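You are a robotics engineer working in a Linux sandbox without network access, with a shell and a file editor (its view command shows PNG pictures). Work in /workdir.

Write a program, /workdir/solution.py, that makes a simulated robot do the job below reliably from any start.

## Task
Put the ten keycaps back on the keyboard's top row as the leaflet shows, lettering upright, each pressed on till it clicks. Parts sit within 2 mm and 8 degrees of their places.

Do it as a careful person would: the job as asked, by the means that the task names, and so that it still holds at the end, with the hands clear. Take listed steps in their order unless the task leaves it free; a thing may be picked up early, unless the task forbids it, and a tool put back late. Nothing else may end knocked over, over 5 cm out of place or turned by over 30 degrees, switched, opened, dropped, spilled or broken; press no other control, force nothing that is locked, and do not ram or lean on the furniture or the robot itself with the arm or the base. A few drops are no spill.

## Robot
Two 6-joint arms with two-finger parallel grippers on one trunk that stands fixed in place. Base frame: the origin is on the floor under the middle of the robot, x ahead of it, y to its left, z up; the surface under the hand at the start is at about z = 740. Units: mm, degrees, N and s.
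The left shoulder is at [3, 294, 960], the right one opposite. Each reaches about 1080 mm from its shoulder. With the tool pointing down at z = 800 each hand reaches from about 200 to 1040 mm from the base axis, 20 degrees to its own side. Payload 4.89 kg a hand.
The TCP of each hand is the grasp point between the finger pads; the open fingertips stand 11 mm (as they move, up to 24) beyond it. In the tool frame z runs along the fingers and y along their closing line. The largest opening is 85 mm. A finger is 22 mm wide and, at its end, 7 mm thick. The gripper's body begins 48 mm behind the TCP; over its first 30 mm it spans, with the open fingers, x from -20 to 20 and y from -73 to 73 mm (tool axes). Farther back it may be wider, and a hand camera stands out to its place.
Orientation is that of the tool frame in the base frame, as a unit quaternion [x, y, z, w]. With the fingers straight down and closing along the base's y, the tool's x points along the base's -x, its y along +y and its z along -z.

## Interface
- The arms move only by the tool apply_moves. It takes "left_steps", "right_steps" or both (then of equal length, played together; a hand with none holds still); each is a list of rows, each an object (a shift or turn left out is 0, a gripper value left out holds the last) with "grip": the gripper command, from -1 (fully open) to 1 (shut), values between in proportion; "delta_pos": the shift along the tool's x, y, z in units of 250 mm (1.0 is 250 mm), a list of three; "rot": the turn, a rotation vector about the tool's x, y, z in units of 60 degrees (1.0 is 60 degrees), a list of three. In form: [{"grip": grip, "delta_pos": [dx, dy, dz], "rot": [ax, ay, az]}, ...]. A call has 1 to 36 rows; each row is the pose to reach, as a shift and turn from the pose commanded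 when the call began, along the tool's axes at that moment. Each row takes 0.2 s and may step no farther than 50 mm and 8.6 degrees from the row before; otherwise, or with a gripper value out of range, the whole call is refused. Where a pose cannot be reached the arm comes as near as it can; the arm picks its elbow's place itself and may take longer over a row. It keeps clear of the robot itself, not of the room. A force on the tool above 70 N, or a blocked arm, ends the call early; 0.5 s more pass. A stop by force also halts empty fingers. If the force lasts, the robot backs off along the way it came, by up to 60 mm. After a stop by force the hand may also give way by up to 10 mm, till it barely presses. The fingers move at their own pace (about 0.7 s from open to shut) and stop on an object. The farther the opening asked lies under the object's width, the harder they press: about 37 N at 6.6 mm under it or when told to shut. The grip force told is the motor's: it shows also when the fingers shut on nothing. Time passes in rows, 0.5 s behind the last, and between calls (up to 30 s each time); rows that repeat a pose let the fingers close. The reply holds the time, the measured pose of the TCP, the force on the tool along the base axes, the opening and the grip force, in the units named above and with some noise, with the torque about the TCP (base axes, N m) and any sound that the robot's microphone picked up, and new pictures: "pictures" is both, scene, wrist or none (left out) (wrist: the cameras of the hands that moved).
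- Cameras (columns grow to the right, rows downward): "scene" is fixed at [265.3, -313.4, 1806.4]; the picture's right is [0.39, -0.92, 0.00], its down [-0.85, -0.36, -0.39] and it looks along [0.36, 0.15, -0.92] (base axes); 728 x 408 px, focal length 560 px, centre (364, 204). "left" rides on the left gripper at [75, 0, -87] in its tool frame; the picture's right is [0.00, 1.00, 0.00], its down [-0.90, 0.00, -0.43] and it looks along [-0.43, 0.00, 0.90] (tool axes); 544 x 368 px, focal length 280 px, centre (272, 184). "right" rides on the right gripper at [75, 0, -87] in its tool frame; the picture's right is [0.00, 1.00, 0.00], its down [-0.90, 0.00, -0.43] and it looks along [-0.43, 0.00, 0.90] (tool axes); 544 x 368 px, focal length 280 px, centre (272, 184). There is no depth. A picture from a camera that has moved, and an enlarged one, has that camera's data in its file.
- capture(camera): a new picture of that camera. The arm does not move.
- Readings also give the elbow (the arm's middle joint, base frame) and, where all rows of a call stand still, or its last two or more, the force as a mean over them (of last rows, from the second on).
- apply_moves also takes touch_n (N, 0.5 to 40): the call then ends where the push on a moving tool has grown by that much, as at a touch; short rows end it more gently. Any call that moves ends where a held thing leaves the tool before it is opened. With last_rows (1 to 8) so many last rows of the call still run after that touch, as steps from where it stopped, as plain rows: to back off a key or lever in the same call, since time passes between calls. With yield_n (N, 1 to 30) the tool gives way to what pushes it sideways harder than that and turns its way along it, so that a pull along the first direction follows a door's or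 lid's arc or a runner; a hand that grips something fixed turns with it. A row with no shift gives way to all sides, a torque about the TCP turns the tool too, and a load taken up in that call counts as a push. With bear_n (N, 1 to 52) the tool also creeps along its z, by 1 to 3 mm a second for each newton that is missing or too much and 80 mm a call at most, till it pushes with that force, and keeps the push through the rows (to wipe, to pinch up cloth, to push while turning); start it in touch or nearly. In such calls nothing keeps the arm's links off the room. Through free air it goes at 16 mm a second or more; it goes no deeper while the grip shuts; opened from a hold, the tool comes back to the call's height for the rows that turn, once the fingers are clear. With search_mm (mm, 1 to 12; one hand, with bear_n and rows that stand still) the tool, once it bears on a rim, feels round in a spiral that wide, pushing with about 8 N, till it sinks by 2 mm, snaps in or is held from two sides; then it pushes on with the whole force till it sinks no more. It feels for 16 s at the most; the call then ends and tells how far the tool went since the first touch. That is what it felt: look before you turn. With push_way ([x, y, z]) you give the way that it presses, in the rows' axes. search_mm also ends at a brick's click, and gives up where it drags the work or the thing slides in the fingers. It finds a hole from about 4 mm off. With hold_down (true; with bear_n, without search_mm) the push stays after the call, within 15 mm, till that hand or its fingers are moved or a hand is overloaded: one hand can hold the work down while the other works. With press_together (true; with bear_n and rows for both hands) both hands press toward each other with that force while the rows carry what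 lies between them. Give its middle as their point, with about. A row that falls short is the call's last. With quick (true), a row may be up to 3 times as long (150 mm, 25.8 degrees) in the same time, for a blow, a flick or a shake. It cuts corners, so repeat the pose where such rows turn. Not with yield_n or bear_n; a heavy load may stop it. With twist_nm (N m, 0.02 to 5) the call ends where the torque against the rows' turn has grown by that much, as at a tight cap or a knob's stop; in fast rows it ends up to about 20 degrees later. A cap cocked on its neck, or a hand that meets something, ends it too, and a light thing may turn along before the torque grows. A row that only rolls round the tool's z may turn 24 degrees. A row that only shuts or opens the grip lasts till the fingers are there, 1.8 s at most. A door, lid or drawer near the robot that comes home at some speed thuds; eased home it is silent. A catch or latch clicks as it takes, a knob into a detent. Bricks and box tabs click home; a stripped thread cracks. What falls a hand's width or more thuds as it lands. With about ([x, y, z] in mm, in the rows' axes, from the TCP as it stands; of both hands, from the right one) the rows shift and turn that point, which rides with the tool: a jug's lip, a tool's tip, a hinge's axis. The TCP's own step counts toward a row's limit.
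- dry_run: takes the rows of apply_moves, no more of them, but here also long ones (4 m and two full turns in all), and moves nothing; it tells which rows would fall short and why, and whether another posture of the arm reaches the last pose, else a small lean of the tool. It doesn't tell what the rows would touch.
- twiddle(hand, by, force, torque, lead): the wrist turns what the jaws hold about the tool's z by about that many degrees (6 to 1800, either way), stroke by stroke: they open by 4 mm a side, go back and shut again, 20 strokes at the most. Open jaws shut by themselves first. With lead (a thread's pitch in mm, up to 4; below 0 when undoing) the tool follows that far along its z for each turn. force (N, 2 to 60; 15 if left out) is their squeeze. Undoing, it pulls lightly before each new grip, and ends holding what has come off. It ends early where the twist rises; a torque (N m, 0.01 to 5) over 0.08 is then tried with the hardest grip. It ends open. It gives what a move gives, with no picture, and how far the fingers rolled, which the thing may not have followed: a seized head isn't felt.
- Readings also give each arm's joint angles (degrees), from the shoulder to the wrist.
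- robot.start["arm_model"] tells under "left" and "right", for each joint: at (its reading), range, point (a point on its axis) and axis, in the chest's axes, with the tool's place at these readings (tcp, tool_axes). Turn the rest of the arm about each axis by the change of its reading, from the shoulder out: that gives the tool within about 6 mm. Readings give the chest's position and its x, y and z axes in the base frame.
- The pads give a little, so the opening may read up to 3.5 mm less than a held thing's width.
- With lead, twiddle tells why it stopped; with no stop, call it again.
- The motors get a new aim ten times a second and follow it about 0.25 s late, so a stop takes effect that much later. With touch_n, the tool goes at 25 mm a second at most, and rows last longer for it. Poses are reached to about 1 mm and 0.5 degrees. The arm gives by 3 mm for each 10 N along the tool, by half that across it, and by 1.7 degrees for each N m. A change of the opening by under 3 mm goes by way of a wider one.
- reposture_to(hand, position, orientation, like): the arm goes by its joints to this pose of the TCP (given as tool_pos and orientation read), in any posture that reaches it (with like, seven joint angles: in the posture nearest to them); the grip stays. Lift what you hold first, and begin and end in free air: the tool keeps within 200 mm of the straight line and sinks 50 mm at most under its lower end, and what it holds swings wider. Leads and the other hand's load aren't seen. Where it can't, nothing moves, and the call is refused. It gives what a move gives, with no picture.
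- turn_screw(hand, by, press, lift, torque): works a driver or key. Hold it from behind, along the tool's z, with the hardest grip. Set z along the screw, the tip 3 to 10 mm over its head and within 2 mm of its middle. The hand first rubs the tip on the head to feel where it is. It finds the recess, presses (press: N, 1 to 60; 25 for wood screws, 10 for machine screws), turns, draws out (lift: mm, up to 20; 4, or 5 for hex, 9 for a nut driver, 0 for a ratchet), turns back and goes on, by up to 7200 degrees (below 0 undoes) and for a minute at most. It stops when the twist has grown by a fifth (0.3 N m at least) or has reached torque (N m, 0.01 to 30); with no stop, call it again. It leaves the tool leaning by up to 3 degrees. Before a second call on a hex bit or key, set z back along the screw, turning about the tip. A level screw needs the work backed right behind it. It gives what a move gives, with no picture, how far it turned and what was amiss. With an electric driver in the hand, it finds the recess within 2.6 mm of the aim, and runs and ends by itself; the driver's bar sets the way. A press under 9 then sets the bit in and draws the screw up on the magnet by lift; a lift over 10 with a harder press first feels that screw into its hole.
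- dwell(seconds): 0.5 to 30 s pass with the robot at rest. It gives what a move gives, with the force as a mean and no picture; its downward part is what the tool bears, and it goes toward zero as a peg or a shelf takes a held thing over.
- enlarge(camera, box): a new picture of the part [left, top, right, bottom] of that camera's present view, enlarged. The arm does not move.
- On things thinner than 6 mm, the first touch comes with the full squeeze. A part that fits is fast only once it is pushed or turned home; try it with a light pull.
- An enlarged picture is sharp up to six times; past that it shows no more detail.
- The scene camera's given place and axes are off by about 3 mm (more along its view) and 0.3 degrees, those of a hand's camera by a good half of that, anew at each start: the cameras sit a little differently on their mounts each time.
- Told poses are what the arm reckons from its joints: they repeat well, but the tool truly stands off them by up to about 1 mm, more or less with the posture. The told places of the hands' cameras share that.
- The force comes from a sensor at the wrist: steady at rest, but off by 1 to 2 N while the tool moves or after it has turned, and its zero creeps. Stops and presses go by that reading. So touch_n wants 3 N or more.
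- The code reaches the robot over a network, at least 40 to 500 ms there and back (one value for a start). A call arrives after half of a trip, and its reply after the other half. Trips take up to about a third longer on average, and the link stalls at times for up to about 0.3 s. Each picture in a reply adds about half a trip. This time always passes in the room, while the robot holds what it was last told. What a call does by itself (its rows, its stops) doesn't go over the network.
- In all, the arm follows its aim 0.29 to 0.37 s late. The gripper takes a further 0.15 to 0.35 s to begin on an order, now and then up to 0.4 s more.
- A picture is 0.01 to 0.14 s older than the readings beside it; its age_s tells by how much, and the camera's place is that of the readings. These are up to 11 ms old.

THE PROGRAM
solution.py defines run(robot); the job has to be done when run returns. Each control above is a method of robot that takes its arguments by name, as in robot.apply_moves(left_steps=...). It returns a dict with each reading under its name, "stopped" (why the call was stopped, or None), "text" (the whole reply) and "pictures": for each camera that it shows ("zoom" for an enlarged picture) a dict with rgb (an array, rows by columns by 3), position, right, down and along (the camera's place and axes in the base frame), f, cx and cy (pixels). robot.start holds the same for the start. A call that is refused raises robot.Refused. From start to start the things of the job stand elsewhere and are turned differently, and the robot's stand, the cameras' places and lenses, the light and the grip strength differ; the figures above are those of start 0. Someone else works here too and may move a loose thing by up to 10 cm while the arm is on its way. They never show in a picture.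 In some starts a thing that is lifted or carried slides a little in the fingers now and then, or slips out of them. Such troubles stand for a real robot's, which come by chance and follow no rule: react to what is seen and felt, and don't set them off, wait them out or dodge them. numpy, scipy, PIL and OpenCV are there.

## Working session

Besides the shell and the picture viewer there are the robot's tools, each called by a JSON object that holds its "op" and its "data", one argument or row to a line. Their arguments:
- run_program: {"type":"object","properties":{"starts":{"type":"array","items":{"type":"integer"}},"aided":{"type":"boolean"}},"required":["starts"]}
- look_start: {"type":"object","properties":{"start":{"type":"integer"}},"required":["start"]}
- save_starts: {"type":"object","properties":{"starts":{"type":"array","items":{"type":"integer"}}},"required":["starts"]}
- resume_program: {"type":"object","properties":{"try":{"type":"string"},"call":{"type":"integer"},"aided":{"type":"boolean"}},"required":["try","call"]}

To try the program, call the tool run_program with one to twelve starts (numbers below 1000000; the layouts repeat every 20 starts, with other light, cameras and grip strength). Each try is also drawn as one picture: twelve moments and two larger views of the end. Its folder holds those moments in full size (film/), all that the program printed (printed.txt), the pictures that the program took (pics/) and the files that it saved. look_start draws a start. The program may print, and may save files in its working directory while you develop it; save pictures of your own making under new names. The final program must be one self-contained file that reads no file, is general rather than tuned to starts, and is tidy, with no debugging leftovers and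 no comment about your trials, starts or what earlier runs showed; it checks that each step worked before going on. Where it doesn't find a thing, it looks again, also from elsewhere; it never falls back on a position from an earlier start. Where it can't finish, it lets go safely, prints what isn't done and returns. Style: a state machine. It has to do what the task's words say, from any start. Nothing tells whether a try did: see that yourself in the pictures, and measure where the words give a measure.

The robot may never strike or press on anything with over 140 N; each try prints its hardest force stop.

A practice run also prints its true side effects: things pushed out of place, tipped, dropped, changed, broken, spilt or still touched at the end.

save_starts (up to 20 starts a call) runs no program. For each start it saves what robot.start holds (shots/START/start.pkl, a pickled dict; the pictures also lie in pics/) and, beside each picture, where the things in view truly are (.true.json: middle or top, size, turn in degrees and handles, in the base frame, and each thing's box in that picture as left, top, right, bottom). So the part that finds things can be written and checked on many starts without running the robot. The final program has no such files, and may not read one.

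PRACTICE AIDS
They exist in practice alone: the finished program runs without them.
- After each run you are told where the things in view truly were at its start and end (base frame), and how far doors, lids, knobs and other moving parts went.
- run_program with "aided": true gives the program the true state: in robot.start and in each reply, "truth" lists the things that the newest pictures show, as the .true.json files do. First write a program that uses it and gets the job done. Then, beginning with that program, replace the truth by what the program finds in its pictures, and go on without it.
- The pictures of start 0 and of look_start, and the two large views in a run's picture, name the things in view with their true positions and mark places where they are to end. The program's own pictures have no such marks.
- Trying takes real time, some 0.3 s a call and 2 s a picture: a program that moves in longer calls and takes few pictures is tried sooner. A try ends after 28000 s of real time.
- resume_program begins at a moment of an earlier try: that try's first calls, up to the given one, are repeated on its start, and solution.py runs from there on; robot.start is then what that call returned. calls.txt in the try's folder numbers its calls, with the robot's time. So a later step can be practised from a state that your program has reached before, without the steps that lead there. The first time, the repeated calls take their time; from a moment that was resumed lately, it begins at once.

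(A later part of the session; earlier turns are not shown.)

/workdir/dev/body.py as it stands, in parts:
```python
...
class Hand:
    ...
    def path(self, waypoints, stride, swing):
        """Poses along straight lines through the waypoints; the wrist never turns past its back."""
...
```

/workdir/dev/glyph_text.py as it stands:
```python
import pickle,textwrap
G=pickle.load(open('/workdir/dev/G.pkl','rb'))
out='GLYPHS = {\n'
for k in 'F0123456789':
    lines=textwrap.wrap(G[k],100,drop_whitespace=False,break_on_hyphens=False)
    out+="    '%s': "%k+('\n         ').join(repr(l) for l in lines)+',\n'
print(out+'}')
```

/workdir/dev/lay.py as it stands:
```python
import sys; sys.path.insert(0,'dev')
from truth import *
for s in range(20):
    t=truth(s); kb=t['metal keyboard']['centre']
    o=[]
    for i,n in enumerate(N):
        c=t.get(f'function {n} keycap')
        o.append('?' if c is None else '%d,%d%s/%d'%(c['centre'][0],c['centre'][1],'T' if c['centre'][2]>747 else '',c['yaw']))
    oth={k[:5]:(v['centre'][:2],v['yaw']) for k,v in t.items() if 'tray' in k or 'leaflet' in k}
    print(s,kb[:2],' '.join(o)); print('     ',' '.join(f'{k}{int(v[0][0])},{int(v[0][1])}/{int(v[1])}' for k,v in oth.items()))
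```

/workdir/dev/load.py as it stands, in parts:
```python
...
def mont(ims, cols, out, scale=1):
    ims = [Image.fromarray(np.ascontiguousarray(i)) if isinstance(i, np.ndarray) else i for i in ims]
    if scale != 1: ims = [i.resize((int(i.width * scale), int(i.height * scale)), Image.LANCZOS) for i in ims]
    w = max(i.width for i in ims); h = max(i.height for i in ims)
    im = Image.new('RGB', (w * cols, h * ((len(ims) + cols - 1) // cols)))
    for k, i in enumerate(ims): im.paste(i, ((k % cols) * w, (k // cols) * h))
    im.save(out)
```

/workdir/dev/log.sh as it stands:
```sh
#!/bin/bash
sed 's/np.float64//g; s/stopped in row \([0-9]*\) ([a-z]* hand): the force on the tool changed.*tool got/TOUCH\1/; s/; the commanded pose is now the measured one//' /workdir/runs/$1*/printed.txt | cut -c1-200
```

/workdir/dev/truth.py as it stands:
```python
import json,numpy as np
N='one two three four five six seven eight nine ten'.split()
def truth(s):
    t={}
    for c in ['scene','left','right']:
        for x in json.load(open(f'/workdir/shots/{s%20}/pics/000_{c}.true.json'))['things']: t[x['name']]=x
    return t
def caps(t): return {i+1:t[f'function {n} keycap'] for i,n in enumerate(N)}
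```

View /workdir/start0/pics/000_scene.png

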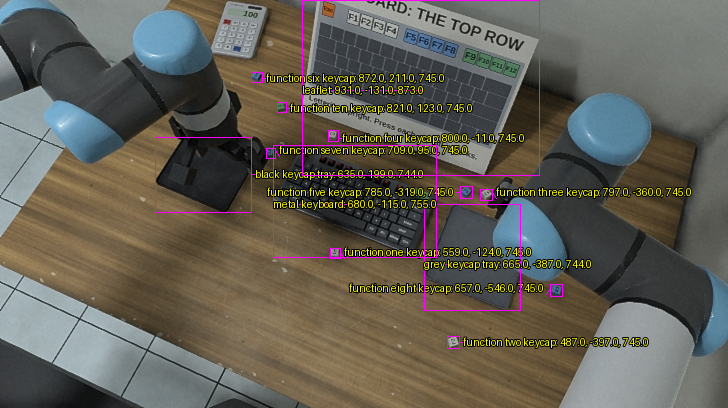

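```bash
cd /workdir && python3 dev/lay.py; ls runs/011_start0/pics | head -40; dev/log.sh 011_start0 | head -120
```

```text
0 [680.0, -115.0] 559,-124/-163 487,-397/40 797,-360/147 800,-11/-79 785,-319/-109 872,211/179 709,95/-162 657,-546/-176 858,-462/29 821,123/125
      grey 665,-387/-90 black635,199/-91 leafl931,-131/-90
1 [580.0, 35.0] 398,45/32 469,6/-45 367,3/-3 697,-25/74 681,-254/-34 509,414T/-116 477,156/7 601,-209T/-115 698,77/152 742,272/-80
      black574,356/-86 grey 542,-237/-99 leafl859,19/-87
2 [630.0, -115.0] 482,-35/171 778,-436/84 538,-379T/55 738,-203/99 835,-356/67 409,-40/-177 737,-40/-62 730,-328/-53 745,-103/34 849,192/157
      black615,157/-90 grey 584,-393/-99 leafl886,-95/-91
3 [630.0, -65.0] 524,296T/109 516,102/78 758,-328/178 482,-317/-37 781,-275/18 688,118/87 452,204T/27 523,-140/-64 419,-114/-165 504,-18/120
      black533,239/-109 grey 615,-337/-90 leafl891,18/-95
4 [630.0, -15.0] 457,55/79 735,-133/22 487,-114/44 504,-69/124 761,71/-155 663,259T/-81 480,142/52 357,-99/3 683,-329T/108 829,265/101
      grey 633,-325/-86 black598,283/-71
5 [630.0, -65.0] 436,167/-70 495,-472/-9 786,-105/-107 743,-353/85 571,-507/-169 661,204T/-14 624,232T/-121 385,-189/-2 633,-454/10 728,190T/88
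      grey 615,-337/-90 black666,241/-73
6 [630.0, 35.0] 452,63/-27 742,-149/-38 746,-298/127 518,-59/-174 411,-147/145 550,437/79 672,461/-129 739,-192/27 698,-145/-21 764,191/-174
      black615,307/-90 grey 601,-238/-89
7 [630.0, -65.0] 711,282T/-116 734,-45/82 807,-413/-67 413,-179/3 546,-405T/-50 746,222T/-6 790,108/122 519,-171/12 436,22/38 498,-112/62
      black695,236/-99 grey 522,-357/-78 leafl894,-164/-88
8 [730.0, 35.0] 862,172/-107 875,-256/65 835,-50/35 702,-283T/144 742,-369/134 774,392/102 817,242/20 859,-159/-54 583,76/-75 583,248T/-120
      grey 701,-226/-95 black635,306/-97
9 [580.0, -15.0] 591,396/40 719,-8/35 418,-138/62 697,-259/55 408,-289/14 677,102/-148 577,305T/9 430,42/-41 711,-63/124 400,-13/16
      black565,257/-90 grey 565,-287/-90 leafl861,-56/-92
10 [680.0, -15.0] 531,49/48 580,-110/146 552,-58/62 873,-287/-148 800,-274/18 558,107/-117 706,192T/-50 526,-411/-39 717,-431/-18 542,190/84
      grey 665,-287/-90 black669,248/-93
11 [730.0, -115.0] 567,-30/109 516,-230/-23 907,-464/-29 693,-376T/149 719,-508/-72 836,154T/-133 610,22/178 847,-60/62 738,-557/149 680,224T/-124
      grey 738,-382/-92 black763,179/-73
12 [630.0, -115.0] 752,241/120 747,-221/138 724,-265/-91 804,-453/72 468,-203/-169 492,158/-59 420,-118/116 474,-132/55 560,-506/58 502,-10/-20
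      black615,157/-90 grey 615,-387/-90
13 [580.0, -15.0] 427,152/-140 692,-19/108 697,-112/-14 715,-152/-137 419,-97/-19 424,21/40 477,166/1 565,-455/159 642,-219T/-5 668,349T/94
      black651,293/-94 grey 580,-286/-96
14 [630.0, -65.0] 361,38/77 728,-75/51 622,-500/100 503,-190/77 742,-238/-16 602,315T/-70 552,254T/54 392,-234/-48 832,-320/-130 500,-17/105
      grey 615,-337/-90 black623,246/-109 leafl875,24/-95
15 [580.0, -65.0] 713,157/-27 382,-219/-87 707,-164/-79 687,-63/-96 672,-487/42 514,275T/126 438,-52/-22 423,-94/-12 710,-104/-97 703,60/-149
      grey 565,-337/-90 black509,207/-76 leafl847,-10/-93
16 [680.0, -65.0] 807,368/167 552,20/-172 513,-20/86 630,-313T/-87 520,-201/61 413,35/-121 716,231T/86 799,-2/29 647,-464/-173 907,184/-93
      black671,216/-86 grey 660,-333/-87 leafl952,-90/-84
17 [630.0, -15.0] 379,149/-86 800,-257/-131 389,-132/-90 729,-162/109 802,-356/27 548,381/-89 448,347/64 521,9/-130 727,-444/9 751,-32/-130
      black615,257/-90 grey 615,-287/-90 leafl893,25/-90
18 [580.0, -65.0] 448,216/109 414,-154/93 528,-322T/145 699,-179/43 761,-238/-22 757,319/-1 688,45/-171 537,-493/138 701,-45/151 632,179T/-17
      grey 565,-330/-91 black578,199/-85 leafl846,20/-93
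19 [580.0, 35.0] 587,475/-92 391,-98/135 546,-383/-155 760,-248/-9 686,-7/-18 432,101/153 699,230/-24 444,-295/-83 694,122/-115 700,175/-94
      black565,307/-90 grey 565,-237/-90 leafl850,80/-85
000_left.json
000_left.png
000_right.json
000_right.png
000_scene.json
000_scene.png
007_left.json
007_left.png
012_right.json
012_right.png
016_right.json
016_right.png
019_right.json
019_right.png
023_right.json
023_right.png
038_left.json
038_left.png
042_left.json
042_left.png
045_left.json
045_left.png
049_left.json
049_left.png
064_right.json
064_right.png
065_zoom.json
065_zoom.png
066_zoom.json
066_zoom.png
067_zoom.json
067_zoom.png
068_zoom.json
068_zoom.png
070_zoom.json
070_zoom.png
071_zoom.json
071_zoom.png
072_zoom.json
072_zoom.png
DEV FIND_ROW None left t 0.0 call 0
DEV CALIBRATE None left t None call 6
DEV calibration [ 0.31 -0.54  3.09  0.02 -0.15 -0.06  0.63 -0.92  0.3 ] 28 [10, 3, 10, 5] 0.18
DEV right [1, 2, 3, 4, 5, 6, 7, 8, 9, 10] [731.83 -18.82 770.  ] -89.87
DEV calibration [-0.43  0.16 -0.21  0.14 -0.06 -0.02  0.16  1.11 -0.22] 27 [10, 5, 9, 3] 0.21
DEV left [1, 2, 3, 4, 5, 6, 7, 8] [732.94 -18.98 770.  ] -90.09
DEV SURVEY None left t None call 52
DEV   blob [707.  96. 750.] (7, array([707.2,  96.5, 750.2]), -162, 0.999)
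DEV   blob [679. -30. 780.] None
DEV   blob [680. -68. 780.] None
DEV   blob [ 795. -356.  750.] (3, array([ 795.5, -359.3,  749.2]), 147, 0.997)
DEV   blob [ 680. -160.  780.] None
DEV   blob [679. -14. 780.] None
DEV   blob [ 680. -178.  780.] None
DEV   blob [680. -50. 780.] None
DEV   blob [680. -87. 780.] None
DEV   blob [ 680. -142.  780.] None
DEV   blob [ 680. -198.  780.] None
DEV   blob [ 680. -105.  780.] None
DEV   blob [797. -10. 750.] (4, array([798.5, -10.1, 749.7]), -79, 0.998)
DEV   blob [ 783. -316.  750.] (5, array([ 783.8, -318.7,  749.2]), -109, 0.999)
DEV   blob [869. 210. 750.] (6, array([872. , 212. , 748.6]), 179, 0.999)
DEV   blob [819. 124. 750.] (10, array([820.2, 124.3, 750.2]), 125, 0.998)
DEV   blob [723.  30. 750.] None
DEV   blob [919. 284. 750.] None
DEV   blob [737.   8. 780.] None
DEV   blob [ 558. -122.  750.] (1, array([ 557.8, -122.4,  750.8]), -163, 0.996)
DEV   blob [728.   8. 780.] None
DEV   blob [740.  32. 750.] None
DEV   blob [ 485. -394.  750.] (2, array([ 485.8, -395.7,  748.6]), 40, 0.998)
DEV   blob [ 654. -542.  750.] (8, array([ 655.5, -544.7,  749.8]), -176, 0.999)
DEV   blob [707. -77. 780.] None
DEV   blob [ 680. -186.  780.] None
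DEV   blob [ 680. -246.  780.] None
DEV   blob [ 680. -168.  780.] None
DEV   blob [ 680. -204.  780.] None
DEV   blob [ 680. -223.  780.] None
DEV   blob [ 680. -150.  780.] None
DEV   blob [ 855. -459.  750.] (9, array([ 856.7, -460.3,  749.9]), 29, 0.999)
DEV FEEL_TABLE None right t None call 108
DEV    right 103.5 [ 496.4 -108.4  764. ] [-1.1, -0.2, 0.5] 22.9 TOUCH17 None
DEV table -0.20000000000004547 [-1.1, -0.2, 0.5]
DEV    left 119.0 [ 497.2 -108.4  764.2] [0.0, -0.5, 0.6] 22.9 TOUCH18 None
DEV table 0.0 [0.0, -0.5, 0.6]
DEV CHOOSE None left t 120.6 call 117
DEV   grasps [(-55, False, 15.6), (35, True, -1.6), (125, False, -10.0)]
DEV APPROACH 10 left t None call 122
DEV   cap [820.9 124.2 750.5] 124.9 0.7 0.999 [-0.5 -0.6  0.3  0.3 -0.2 -0.1]
DEV GRASP 10 left t None call 124
DEV   depth 8.2 [0.7, -1.1, 0.3]
DEV   gap 17.3 36.8 [0.4, -0.8, 0.3]
DEV SET_DOWN 10 left t 141.7 call 130
DEV    left 154.1 [ 496.6 -107.7  766.4] [-0.5, 0.0, 0.1] 17.3 TOUCH10 None
DEV CHOOSE 10 left t 157.2 call 136
DEV   grasps [(0, False, 30.5), (-90, True, 20.6), (90, True, 20.6)]
DEV APPROACH 10 right t None call 138
DEV   cap [ 494.1 -107.3  750.4] 180.0 0.6 0.999 [-0.1 -0.6  0.1  0.1 -0.3 -0.3]
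DEV GRASP 10 right t None call 140
DEV   depth 7.8 [-0.1, -1.1, 1.1]
DEV   gap 17.3 37.1 [0.7, -0.8, 0.6]
DEV CARRY 10 right t 177.1 call 146
DEV SET_DOWN 10 right t None call 149
DEV    right 191.8 [ 496.6 -107.8  766.8] [0.7, 0.3, 0.7] 17.3 TOUCH9 None
DEV CHOOSE 10 right t 195.4 call 154
DEV   grasps [(0, False, 29.8), (90, True, 20.7), (-90, True, 20.7)]
DEV APPROACH 10 right t None call 155
DEV   cap [ 495.2 -107.   750.3] 179.9 0.6 0.999 [-0.4 -0.7 -0.2  0.2 -0.4  0.2]
DEV GRASP 10 right t None call 157
DEV   depth 8.0 [-0.2, 0.9, 0.1]
DEV   gap 17.3 33.7 [0.2, 0.3, 0.4]
DEV CARRY 10 right t 209.7 call 163
DEV SET_DOWN 10 right t None call 167
DEV    right 227.3 [ 496.6 -107.8  766.6] [0.4, 0.3, 0.9] 17.3 TOUCH10 None
DEV CHOOSE 10 right t 230.5 call 173
DEV   grasps [(0, False, 30.1), (90, True, 20.5), (-90, True, 20.5)]
DEV APPROACH 10 right t None call 174
DEV   cap [ 494.5 -107.   750.3] 179.7 0.6 0.999 [ 0.  -0.7  0.   0.1  0.  -0. ]
DEV GRASP 10 right t None call 176
DEV   depth 8.3 [-0.3, -0.3, 0.5]
DEV   gap 17.3 37.3 [-0.6, 0.4, 0.2]
DEV CARRY 10 right t 245.1 call 182
DEV SET_DOWN 10 right t None call 185
DEV    right 261.6 [ 496.8 -107.7  766. ] [0.0, 0.7, 0.0] 17.3 TOUCH11 None
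DEV CHOOSE 10 right t 264.7 call 191
DEV   grasps [(0, False, 29.3), (90, True, 20.3), (-90, True, 20.3)]
DEV APPROACH 10 right t None call 192
DEV   cap [ 494.7 -106.8  750.3] 179.9 0.7 0.999 [ 0.6  0.3  0.3 -0.1 -0.3 -0. ]
DEV GRASP 10 right t None call 194
DEV   depth 8.3 [-0.2, 0.5, 0.4]
DEV   gap 17.3 36.6 [-0.7, 1.0, 1.2]
DEV CARRY 10 right t 279.6 call 200
DEV SET_DOWN 10 right t None call 203
DEV    right 295.8 [ 496.2 -108.   766.6] [-0.1, 0.9, -0.8] 17.3 TOUCH10 None
DEV CHOOSE 10 right t 298.8 call 209
DEV   grasps [(0, False, 30.1), (-90, True, 20.9), (90, True, 20.9)]
DEV APPROACH 10 right t None call 210
DEV   cap [ 494.8 -107.   750.4] 179.7 0.7 0.999 [-0.4 -1.  -0.2 -0.1 -0.4 -0.7]
DEV GRASP 10 right t None call 212
DEV   depth 8.3 [-0.9, 0.3, 0.1]
DEV   gap 17.3 36.8 [0.2, 0.4, 0.6]
DEV CARRY 10 right t 313.4 call 218
DEV SET_DOWN 10 right t None call 221
DEV    right 329.6 [ 496.4 -107.8  766.3] [-0.7, -0.2, 0.0] 17.3 TOUCH9 None
DEV CHOOSE 10 right t 332.5 call 227
DEV   grasps [(0, False, 29.6), (-90, True, 20.6), (90, True, 20.6)]
DEV APPROACH 10 right t None call 228
DEV   cap [ 494.2 -106.7  750.5] -179.6 0.7 0.999 [ 0.8 -1.2  0.2 -0.2 -0.2  0.2]
DEV GRASP 10 right t None call 230
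DEV   depth 8.7 [0.2, -0.5, 0.0]
DEV   gap 17.3 36.6 [0.3, -0.8, -0.1]
DEV CARRY 10 right t 347.1 call 236
DEV SET_DOWN 10 right t None call 239
DEV    right 363.1 [ 496.6 -108.4  766. ] [0.6, 0.7, 0.3] 17.3 TOUCH9 None
DEV CHOOSE 10 right t 366.2 call 245
DEV   grasps [(0, False, 29.9), (90, True, 20.7), (-90, True, 20.7)]
DEV APPROACH 10 right t None call 246
DEV   cap [ 494.2 -107.7  750.3] -179.9 0.7 0.999 [ 0.4 -0.2 -0.1 -0.2 -0.2  0.2]
DEV GRASP 10 right t None call 248
DEV   depth 7.9 [0.0, 0.0, 0.4]
DEV   gap 17.3 26.9 [0.2, -0.2, 0.4]
```

```bash
cd /workdir && ls runs/011_start1/ runs/011_start1/film; dev/log.sh 011_start1 | tail -90; python3 - <<'E'
import sys; sys.path.insert(0,'dev')
from load import *
fs=sorted(glob.glob('/workdir/runs/011_start1/pics/*.png'))
print([os.path.basename(f) for f in fs])
E
```

```text
runs/011_start1/:
calls.txt
checkpoints.pkl
ck_a140423448399184.npz
ck_a140423448399568.npz
ck_a140423448400048.npz
ck_a140423448401200.npz
ck_a140423448407728.npz
film
film.png
map.png
pics
printed.txt
solution.py

runs/011_start1/film:
00_0s.png
01_54s.png
02_129s.png
03_206s.png
04_403s.png
05_624s.png
06_857s.png
07_1058s.png
08_1448s.png
09_1786s.png
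10_2314s.png
11_2450s.png
DEV GRASP 1 left t None call 1158
DEV   depth 7.9 [-0.6, -0.2, 0.0]
DEV   gap 17.3 20.7 [-0.7, 0.2, 0.0]
DEV CARRY 1 left t 2180.8 call 1162
DEV SET_DOWN 1 left t None call 1164
DEV    left 2194.5 [406.8  37.5 766. ] [0.4, -0.6, 0.3] 17.3 TOUCH10 None
DEV CHOOSE 1 left t 2198.0 call 1169
DEV   grasps [(0, False, 21.0), (90, True, 20.0), (-90, True, 20.0)]
DEV APPROACH 1 left t None call 1170
DEV   cap [407.1  37.6 749.6] -0.0 1.0 0.999 [ 0.3  0.5 -0.   0.2 -0.4 -0. ]
DEV GRASP 1 left t None call 1172
DEV   depth 8.6 [-0.1, 0.2, 0.1]
DEV   gap 17.3 21.1 [0.0, 0.1, 0.1]
DEV CARRY 1 left t 2212.2 call 1178
DEV SET_DOWN 1 left t None call 1180
DEV    left 2226.5 [406.9  36.9 765.2] [0.1, 0.2, 0.5] 17.3 TOUCH10 None
DEV CHOOSE 1 left t 2230.2 call 1185
DEV   grasps [(0, False, 20.9), (90, True, 19.4), (-90, True, 19.4)]
DEV APPROACH 1 left t None call 1186
DEV   cap [407.1  36.9 749.1] 0.3 1.4 0.999 [-0.1  0.5 -0.4  0.2 -0.3  0.8]
DEV GRASP 1 left t None call 1188
DEV   depth 7.6 [-0.3, -0.2, 0.5]
DEV   gap 17.3 21.0 [-0.2, -0.3, 0.4]
DEV CARRY 1 left t 2243.6 call 1194
DEV SET_DOWN 1 left t None call 1196
DEV    left 2257.2 [407.1  36.9 765.7] [-0.3, 0.1, 0.2] 17.3 TOUCH10 None
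DEV CHOOSE 1 left t 2260.3 call 1201
DEV   grasps [(-1, False, 20.3), (89, True, 19.9), (-91, True, 19.9)]
DEV APPROACH 1 left t None call 1202
DEV   cap [406.4  37.1 749.2] -0.1 1.5 0.999 [-0.3  0.1  0.2  0.  -0.5  0.4]
DEV GRASP 1 left t None call 1204
DEV   depth 7.7 [-0.3, 0.1, 0.3]
DEV   gap 17.3 21.5 [-0.4, -0.1, 0.5]
DEV CARRY 1 left t 2274.4 call 1210
DEV SET_DOWN 1 left t None call 1212
DEV    left 2288.7 [407.7  37.4 765.7] [0.1, -0.6, 0.2] 17.3 TOUCH11 None
DEV CHOOSE 1 left t 2291.7 call 1217
DEV   grasps [(0, False, 20.6), (90, True, 19.6), (-90, True, 19.6)]
DEV APPROACH 1 left t None call 1218
DEV   cap [407.4  37.6 749.2] 0.1 1.4 0.999 [ 0.3 -0.  -0.1 -0.5  0.5  0.3]
DEV GRASP 1 left t None call 1220
DEV   depth 7.4 [0.0, 0.3, 0.4]
DEV   gap 17.3 20.5 [-0.2, 0.4, 0.3]
DEV CARRY 1 left t 2304.8 call 1225
DEV SET_DOWN 1 left t None call 1227
DEV    left 2319.0 [407.3  36.4 766.3] [0.5, 0.1, 0.9] 17.3 TOUCH11 None
DEV CHOOSE 1 left t 2322.1 call 1232
DEV   grasps [(0, False, 20.7), (-90, True, 19.5), (90, True, 19.5)]
DEV APPROACH 1 left t None call 1233
DEV   cap [407.   36.6 749.4] 0.7 0.8 0.999 [-0.5  0.4  0.   0.2  0.9  0.5]
DEV GRASP 1 left t None call 1235
DEV   depth 7.8 [-0.2, 0.4, 0.6]
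DEV   gap 17.3 20.4 [-0.1, -0.2, 0.7]
DEV CARRY 1 left t 2336.4 call 1241
DEV SET_DOWN 1 left t None call 1243
DEV    left 2351.0 [407.   36.8 765.7] [-0.3, -0.1, 0.1] 17.3 TOUCH10 None
DEV CHOOSE 1 left t 2354.1 call 1248
DEV   grasps [(0, False, 20.6), (-90, True, 19.3), (90, True, 19.3)]
DEV APPROACH 1 left t None call 1249
DEV   cap [407.4  37.  749.4] 0.6 1.1 0.999 [-0.2  0.   0.2 -0.2  0.   0.5]
DEV GRASP 1 left t None call 1251
DEV   depth 7.6 [-0.5, -0.4, 0.0]
DEV   gap 17.3 21.2 [-0.6, -0.3, 2.6]
DEV CARRY 1 left t 2368.2 call 1257
DEV SET_DOWN 1 left t None call 1259
DEV    left 2382.5 [406.9  36.8 765.9] [-0.1, 0.2, 0.8] 17.3 TOUCH11 None
DEV CHOOSE 1 left t 2385.6 call 1264
DEV   grasps [(0, False, 20.8), (90, True, 19.0), (-90, True, 19.0)]
DEV APPROACH 1 left t None call 1265
DEV   cap [408.   36.8 749.2] -0.3 1.3 0.999 [ 0.3 -0.3 -0.2 -0.1  0.   0.1]
DEV GRASP 1 left t None call 1267
DEV   depth 8.3 [0.0, 0.0, 0.4]
DEV   gap 17.3 20.9 [0.2, 0.2, 0.5]
DEV CARRY 1 left t 2398.7 call 1272
DEV SET_DOWN 1 left t None call 1274
DEV    left 2413.0 [407.9  37.  765.2] [-0.3, -0.5, 0.2] 17.3 TOUCH11 None
DEV CHOOSE 1 left t 2416.5 call 1279
DEV   grasps [(0, False, 20.7), (-90, True, 18.9), (90, True, 18.9)]
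DEV APPROACH 1 left t None call 1280
DEV   cap [407.5  37.2 749.5] 0.8 1.0 0.999 [-0.6  0.4  0.2  0.5  0.6  0.4]
DEV GRASP 1 left t None call 1282
DEV   depth 8.5 [0.1, -0.5, -0.2]
DEV   gap 17.3 20.8 [-0.1, -0.4, -0.2]
DEV CARRY 1 left t 2429.7 call 1288
DEV SET_DOWN 1 left t None call 1290
DEV    left 2443.8 [407.5  36.9 765.4] [-0.1, 0.1, 0.3] 17.3 TOUCH9 None
DEV CHOOSE 1 left t 2446.9 call 1295
DEV INSPECT 1 left t 2446.9 call 1295
DEV FINISH 1 left t 2446.9 call 1295
Not done: F1, F2, F3, F4, F5, F6, F7 not seated.
['000_left.png', '000_right.png', '000_scene.png', '007_left.png', '012_right.png', '016_right.png', '019_right.png', '023_right.png', '038_left.png', '042_left.png', '045_left.png', '049_left.png', '063_left.png', '064_zoom.png', '065_zoom.png', '066_zoom.png', '067_zoom.png', '068_zoom.png', '069_zoom.png', '070_zoom.png', '071_zoom.png', '072_zoom.png', '073_zoom.png', '074_zoom.png', '075_zoom.png', '076_zoom.png', '077_zoom.png', '081_left.png', '082_zoom.png', '083_zoom.png', '084_zoom.png', '088_left.png', '089_zoom.png', '090_zoom.png', '091_zoom.png', '092_zoom.png', '093_zoom.png', '096_left.png', '097_zoom.png', '098_zoom.png', '1008_zoom.png', '1017_zoom.png', '1026_zoom.png', '1035_zoom.png', '103_right.png', '1044_zoom.png', '1053_zoom.png', '1061_zoom.png', '1067_zoom.png', '106_right.png', '1075_zoom.png', '107_zoom.png', '1084_zoom.png', '1092_zoom.png', '1100_zoom.png', '1108_zoom.png', '1114_zoom.png', '111_right.png', '1122_zoom.png', '1131_zoom.png', '1139_zoom.png', '1146_zoom.png', '1154_zoom.png', '1162_zoom.png', '1170_zoom.png', '1176_zoom.png', '1184_zoom.png', '1192_zoom.png', '1200_zoom.png', '1206_zoom.png', '1215_zoom.png', '1221_zoom.png', '1229_zoom.png', '1235_zoom.png', '1244_zoom.png', '1252_zoom.png', '1260_zoom.png',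 '1268_zoom.png', '1276_zoom.png', '1284_zoom.png', '128_zoom.png', '1292_zoom.png', '1299_zoom.png', '1308_zoom.png', '1316_zoom.png', '1324_zoom.png', '1332_zoom.png', '1340_zoom.png', '1347_zoom.png', '1355_zoom.png', '1363_zoom.png', '140_zoom.png', '141_zoom.png', '143_zoom.png', '152_zoom.png', '155_zoom.png', '166_zoom.png', '167_zoom.png', '169_zoom.png', '178_zoom.png', '182_zoom.png', '192_zoom.png', '193_zoom.png', '195_zoom.png', '201_zoom.png', '206_zoom.png', '213_zoom.png', '214_zoom.png', '217_zoom.png', '224_zoom.png', '233_zoom.png', '240_zoom.png', '249_zoom.png', '257_zoom.png', '266_zoom.png', '275_zoom.png', '283_zoom.png', '290_zoom.png', '299_zoom.png', '307_zoom.png', '316_zoom.png', '323_zoom.png', '331_zoom.png', '340_zoom.png', '348_zoom.png', '355_zoom.png', '363_zoom.png', '372_zoom.png', '381_zoom.png', '390_zoom.png', '400_zoom.png', '408_zoom.png', '417_zoom.png', '425_zoom.png', '434_zoom.png', '442_zoom.png', '451_zoom.png', '457_zoom.png', '466_zoom.png', '472_zoom.png', '480_zoom.png', '487_zoom.png', '495_zoom.png', '501_zoom.png', '510_zoom.png', '517_zoom.png', '525_zoom.png', '534_zoom.png', '542_zoom.png', '551_zoom.png', '560_zoom.png', '569_zoom.png', '578_zoom.png', '584_zoom.png', '592_zoom.png', '601_zoom.png', '609_zoom.png', '616_zoom.png', '625_zoom.png', '633_zoom.png', '641_zoom.png', '648_zoom.png', '658_zoom.png', '665_zoom.png', '674_zoom.png', '684_zoom.png', '692_zoom.png', '700_zoom.png', '710_zoom.png', '727_zoom.png', '736_zoom.png', '746_zoom.png', '753_zoom.png', '762_zoom.png', '770_zoom.png', '780_zoom.png', '789_zoom.png', '798_zoom.png', '805_zoom.png', '815_zoom.png', '823_zoom.png', '832_zoom.png', '841_zoom.png', '850_zoom.png', '858_zoom.png', '867_zoom.png', '876_zoom.png', '886_zoom.png', '895_zoom.png',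 '904_zoom.png', '912_zoom.png', '921_zoom.png', '929_zoom.png', '939_zoom.png', '948_zoom.png', '956_zoom.png', '964_zoom.png', '973_zoom.png', '982_zoom.png', '991_zoom.png', '999_zoom.png']
```

```bash
cd /workdir && python3 - <<'E'
import sys; sys.path.insert(0,'dev')
from load import *
R='/workdir/runs/011_start1/pics/'
ims=[np.array(Image.open(R+f+'.png').convert('RGB').resize((544,368))) for f in ['007_left','019_right','045_left','128_zoom','140_zoom','141_zoom','143_zoom','152_zoom','166_zoom']]
mont(ims,3,'/workdir/v/a.png')
E
```

```text
(no output)
```

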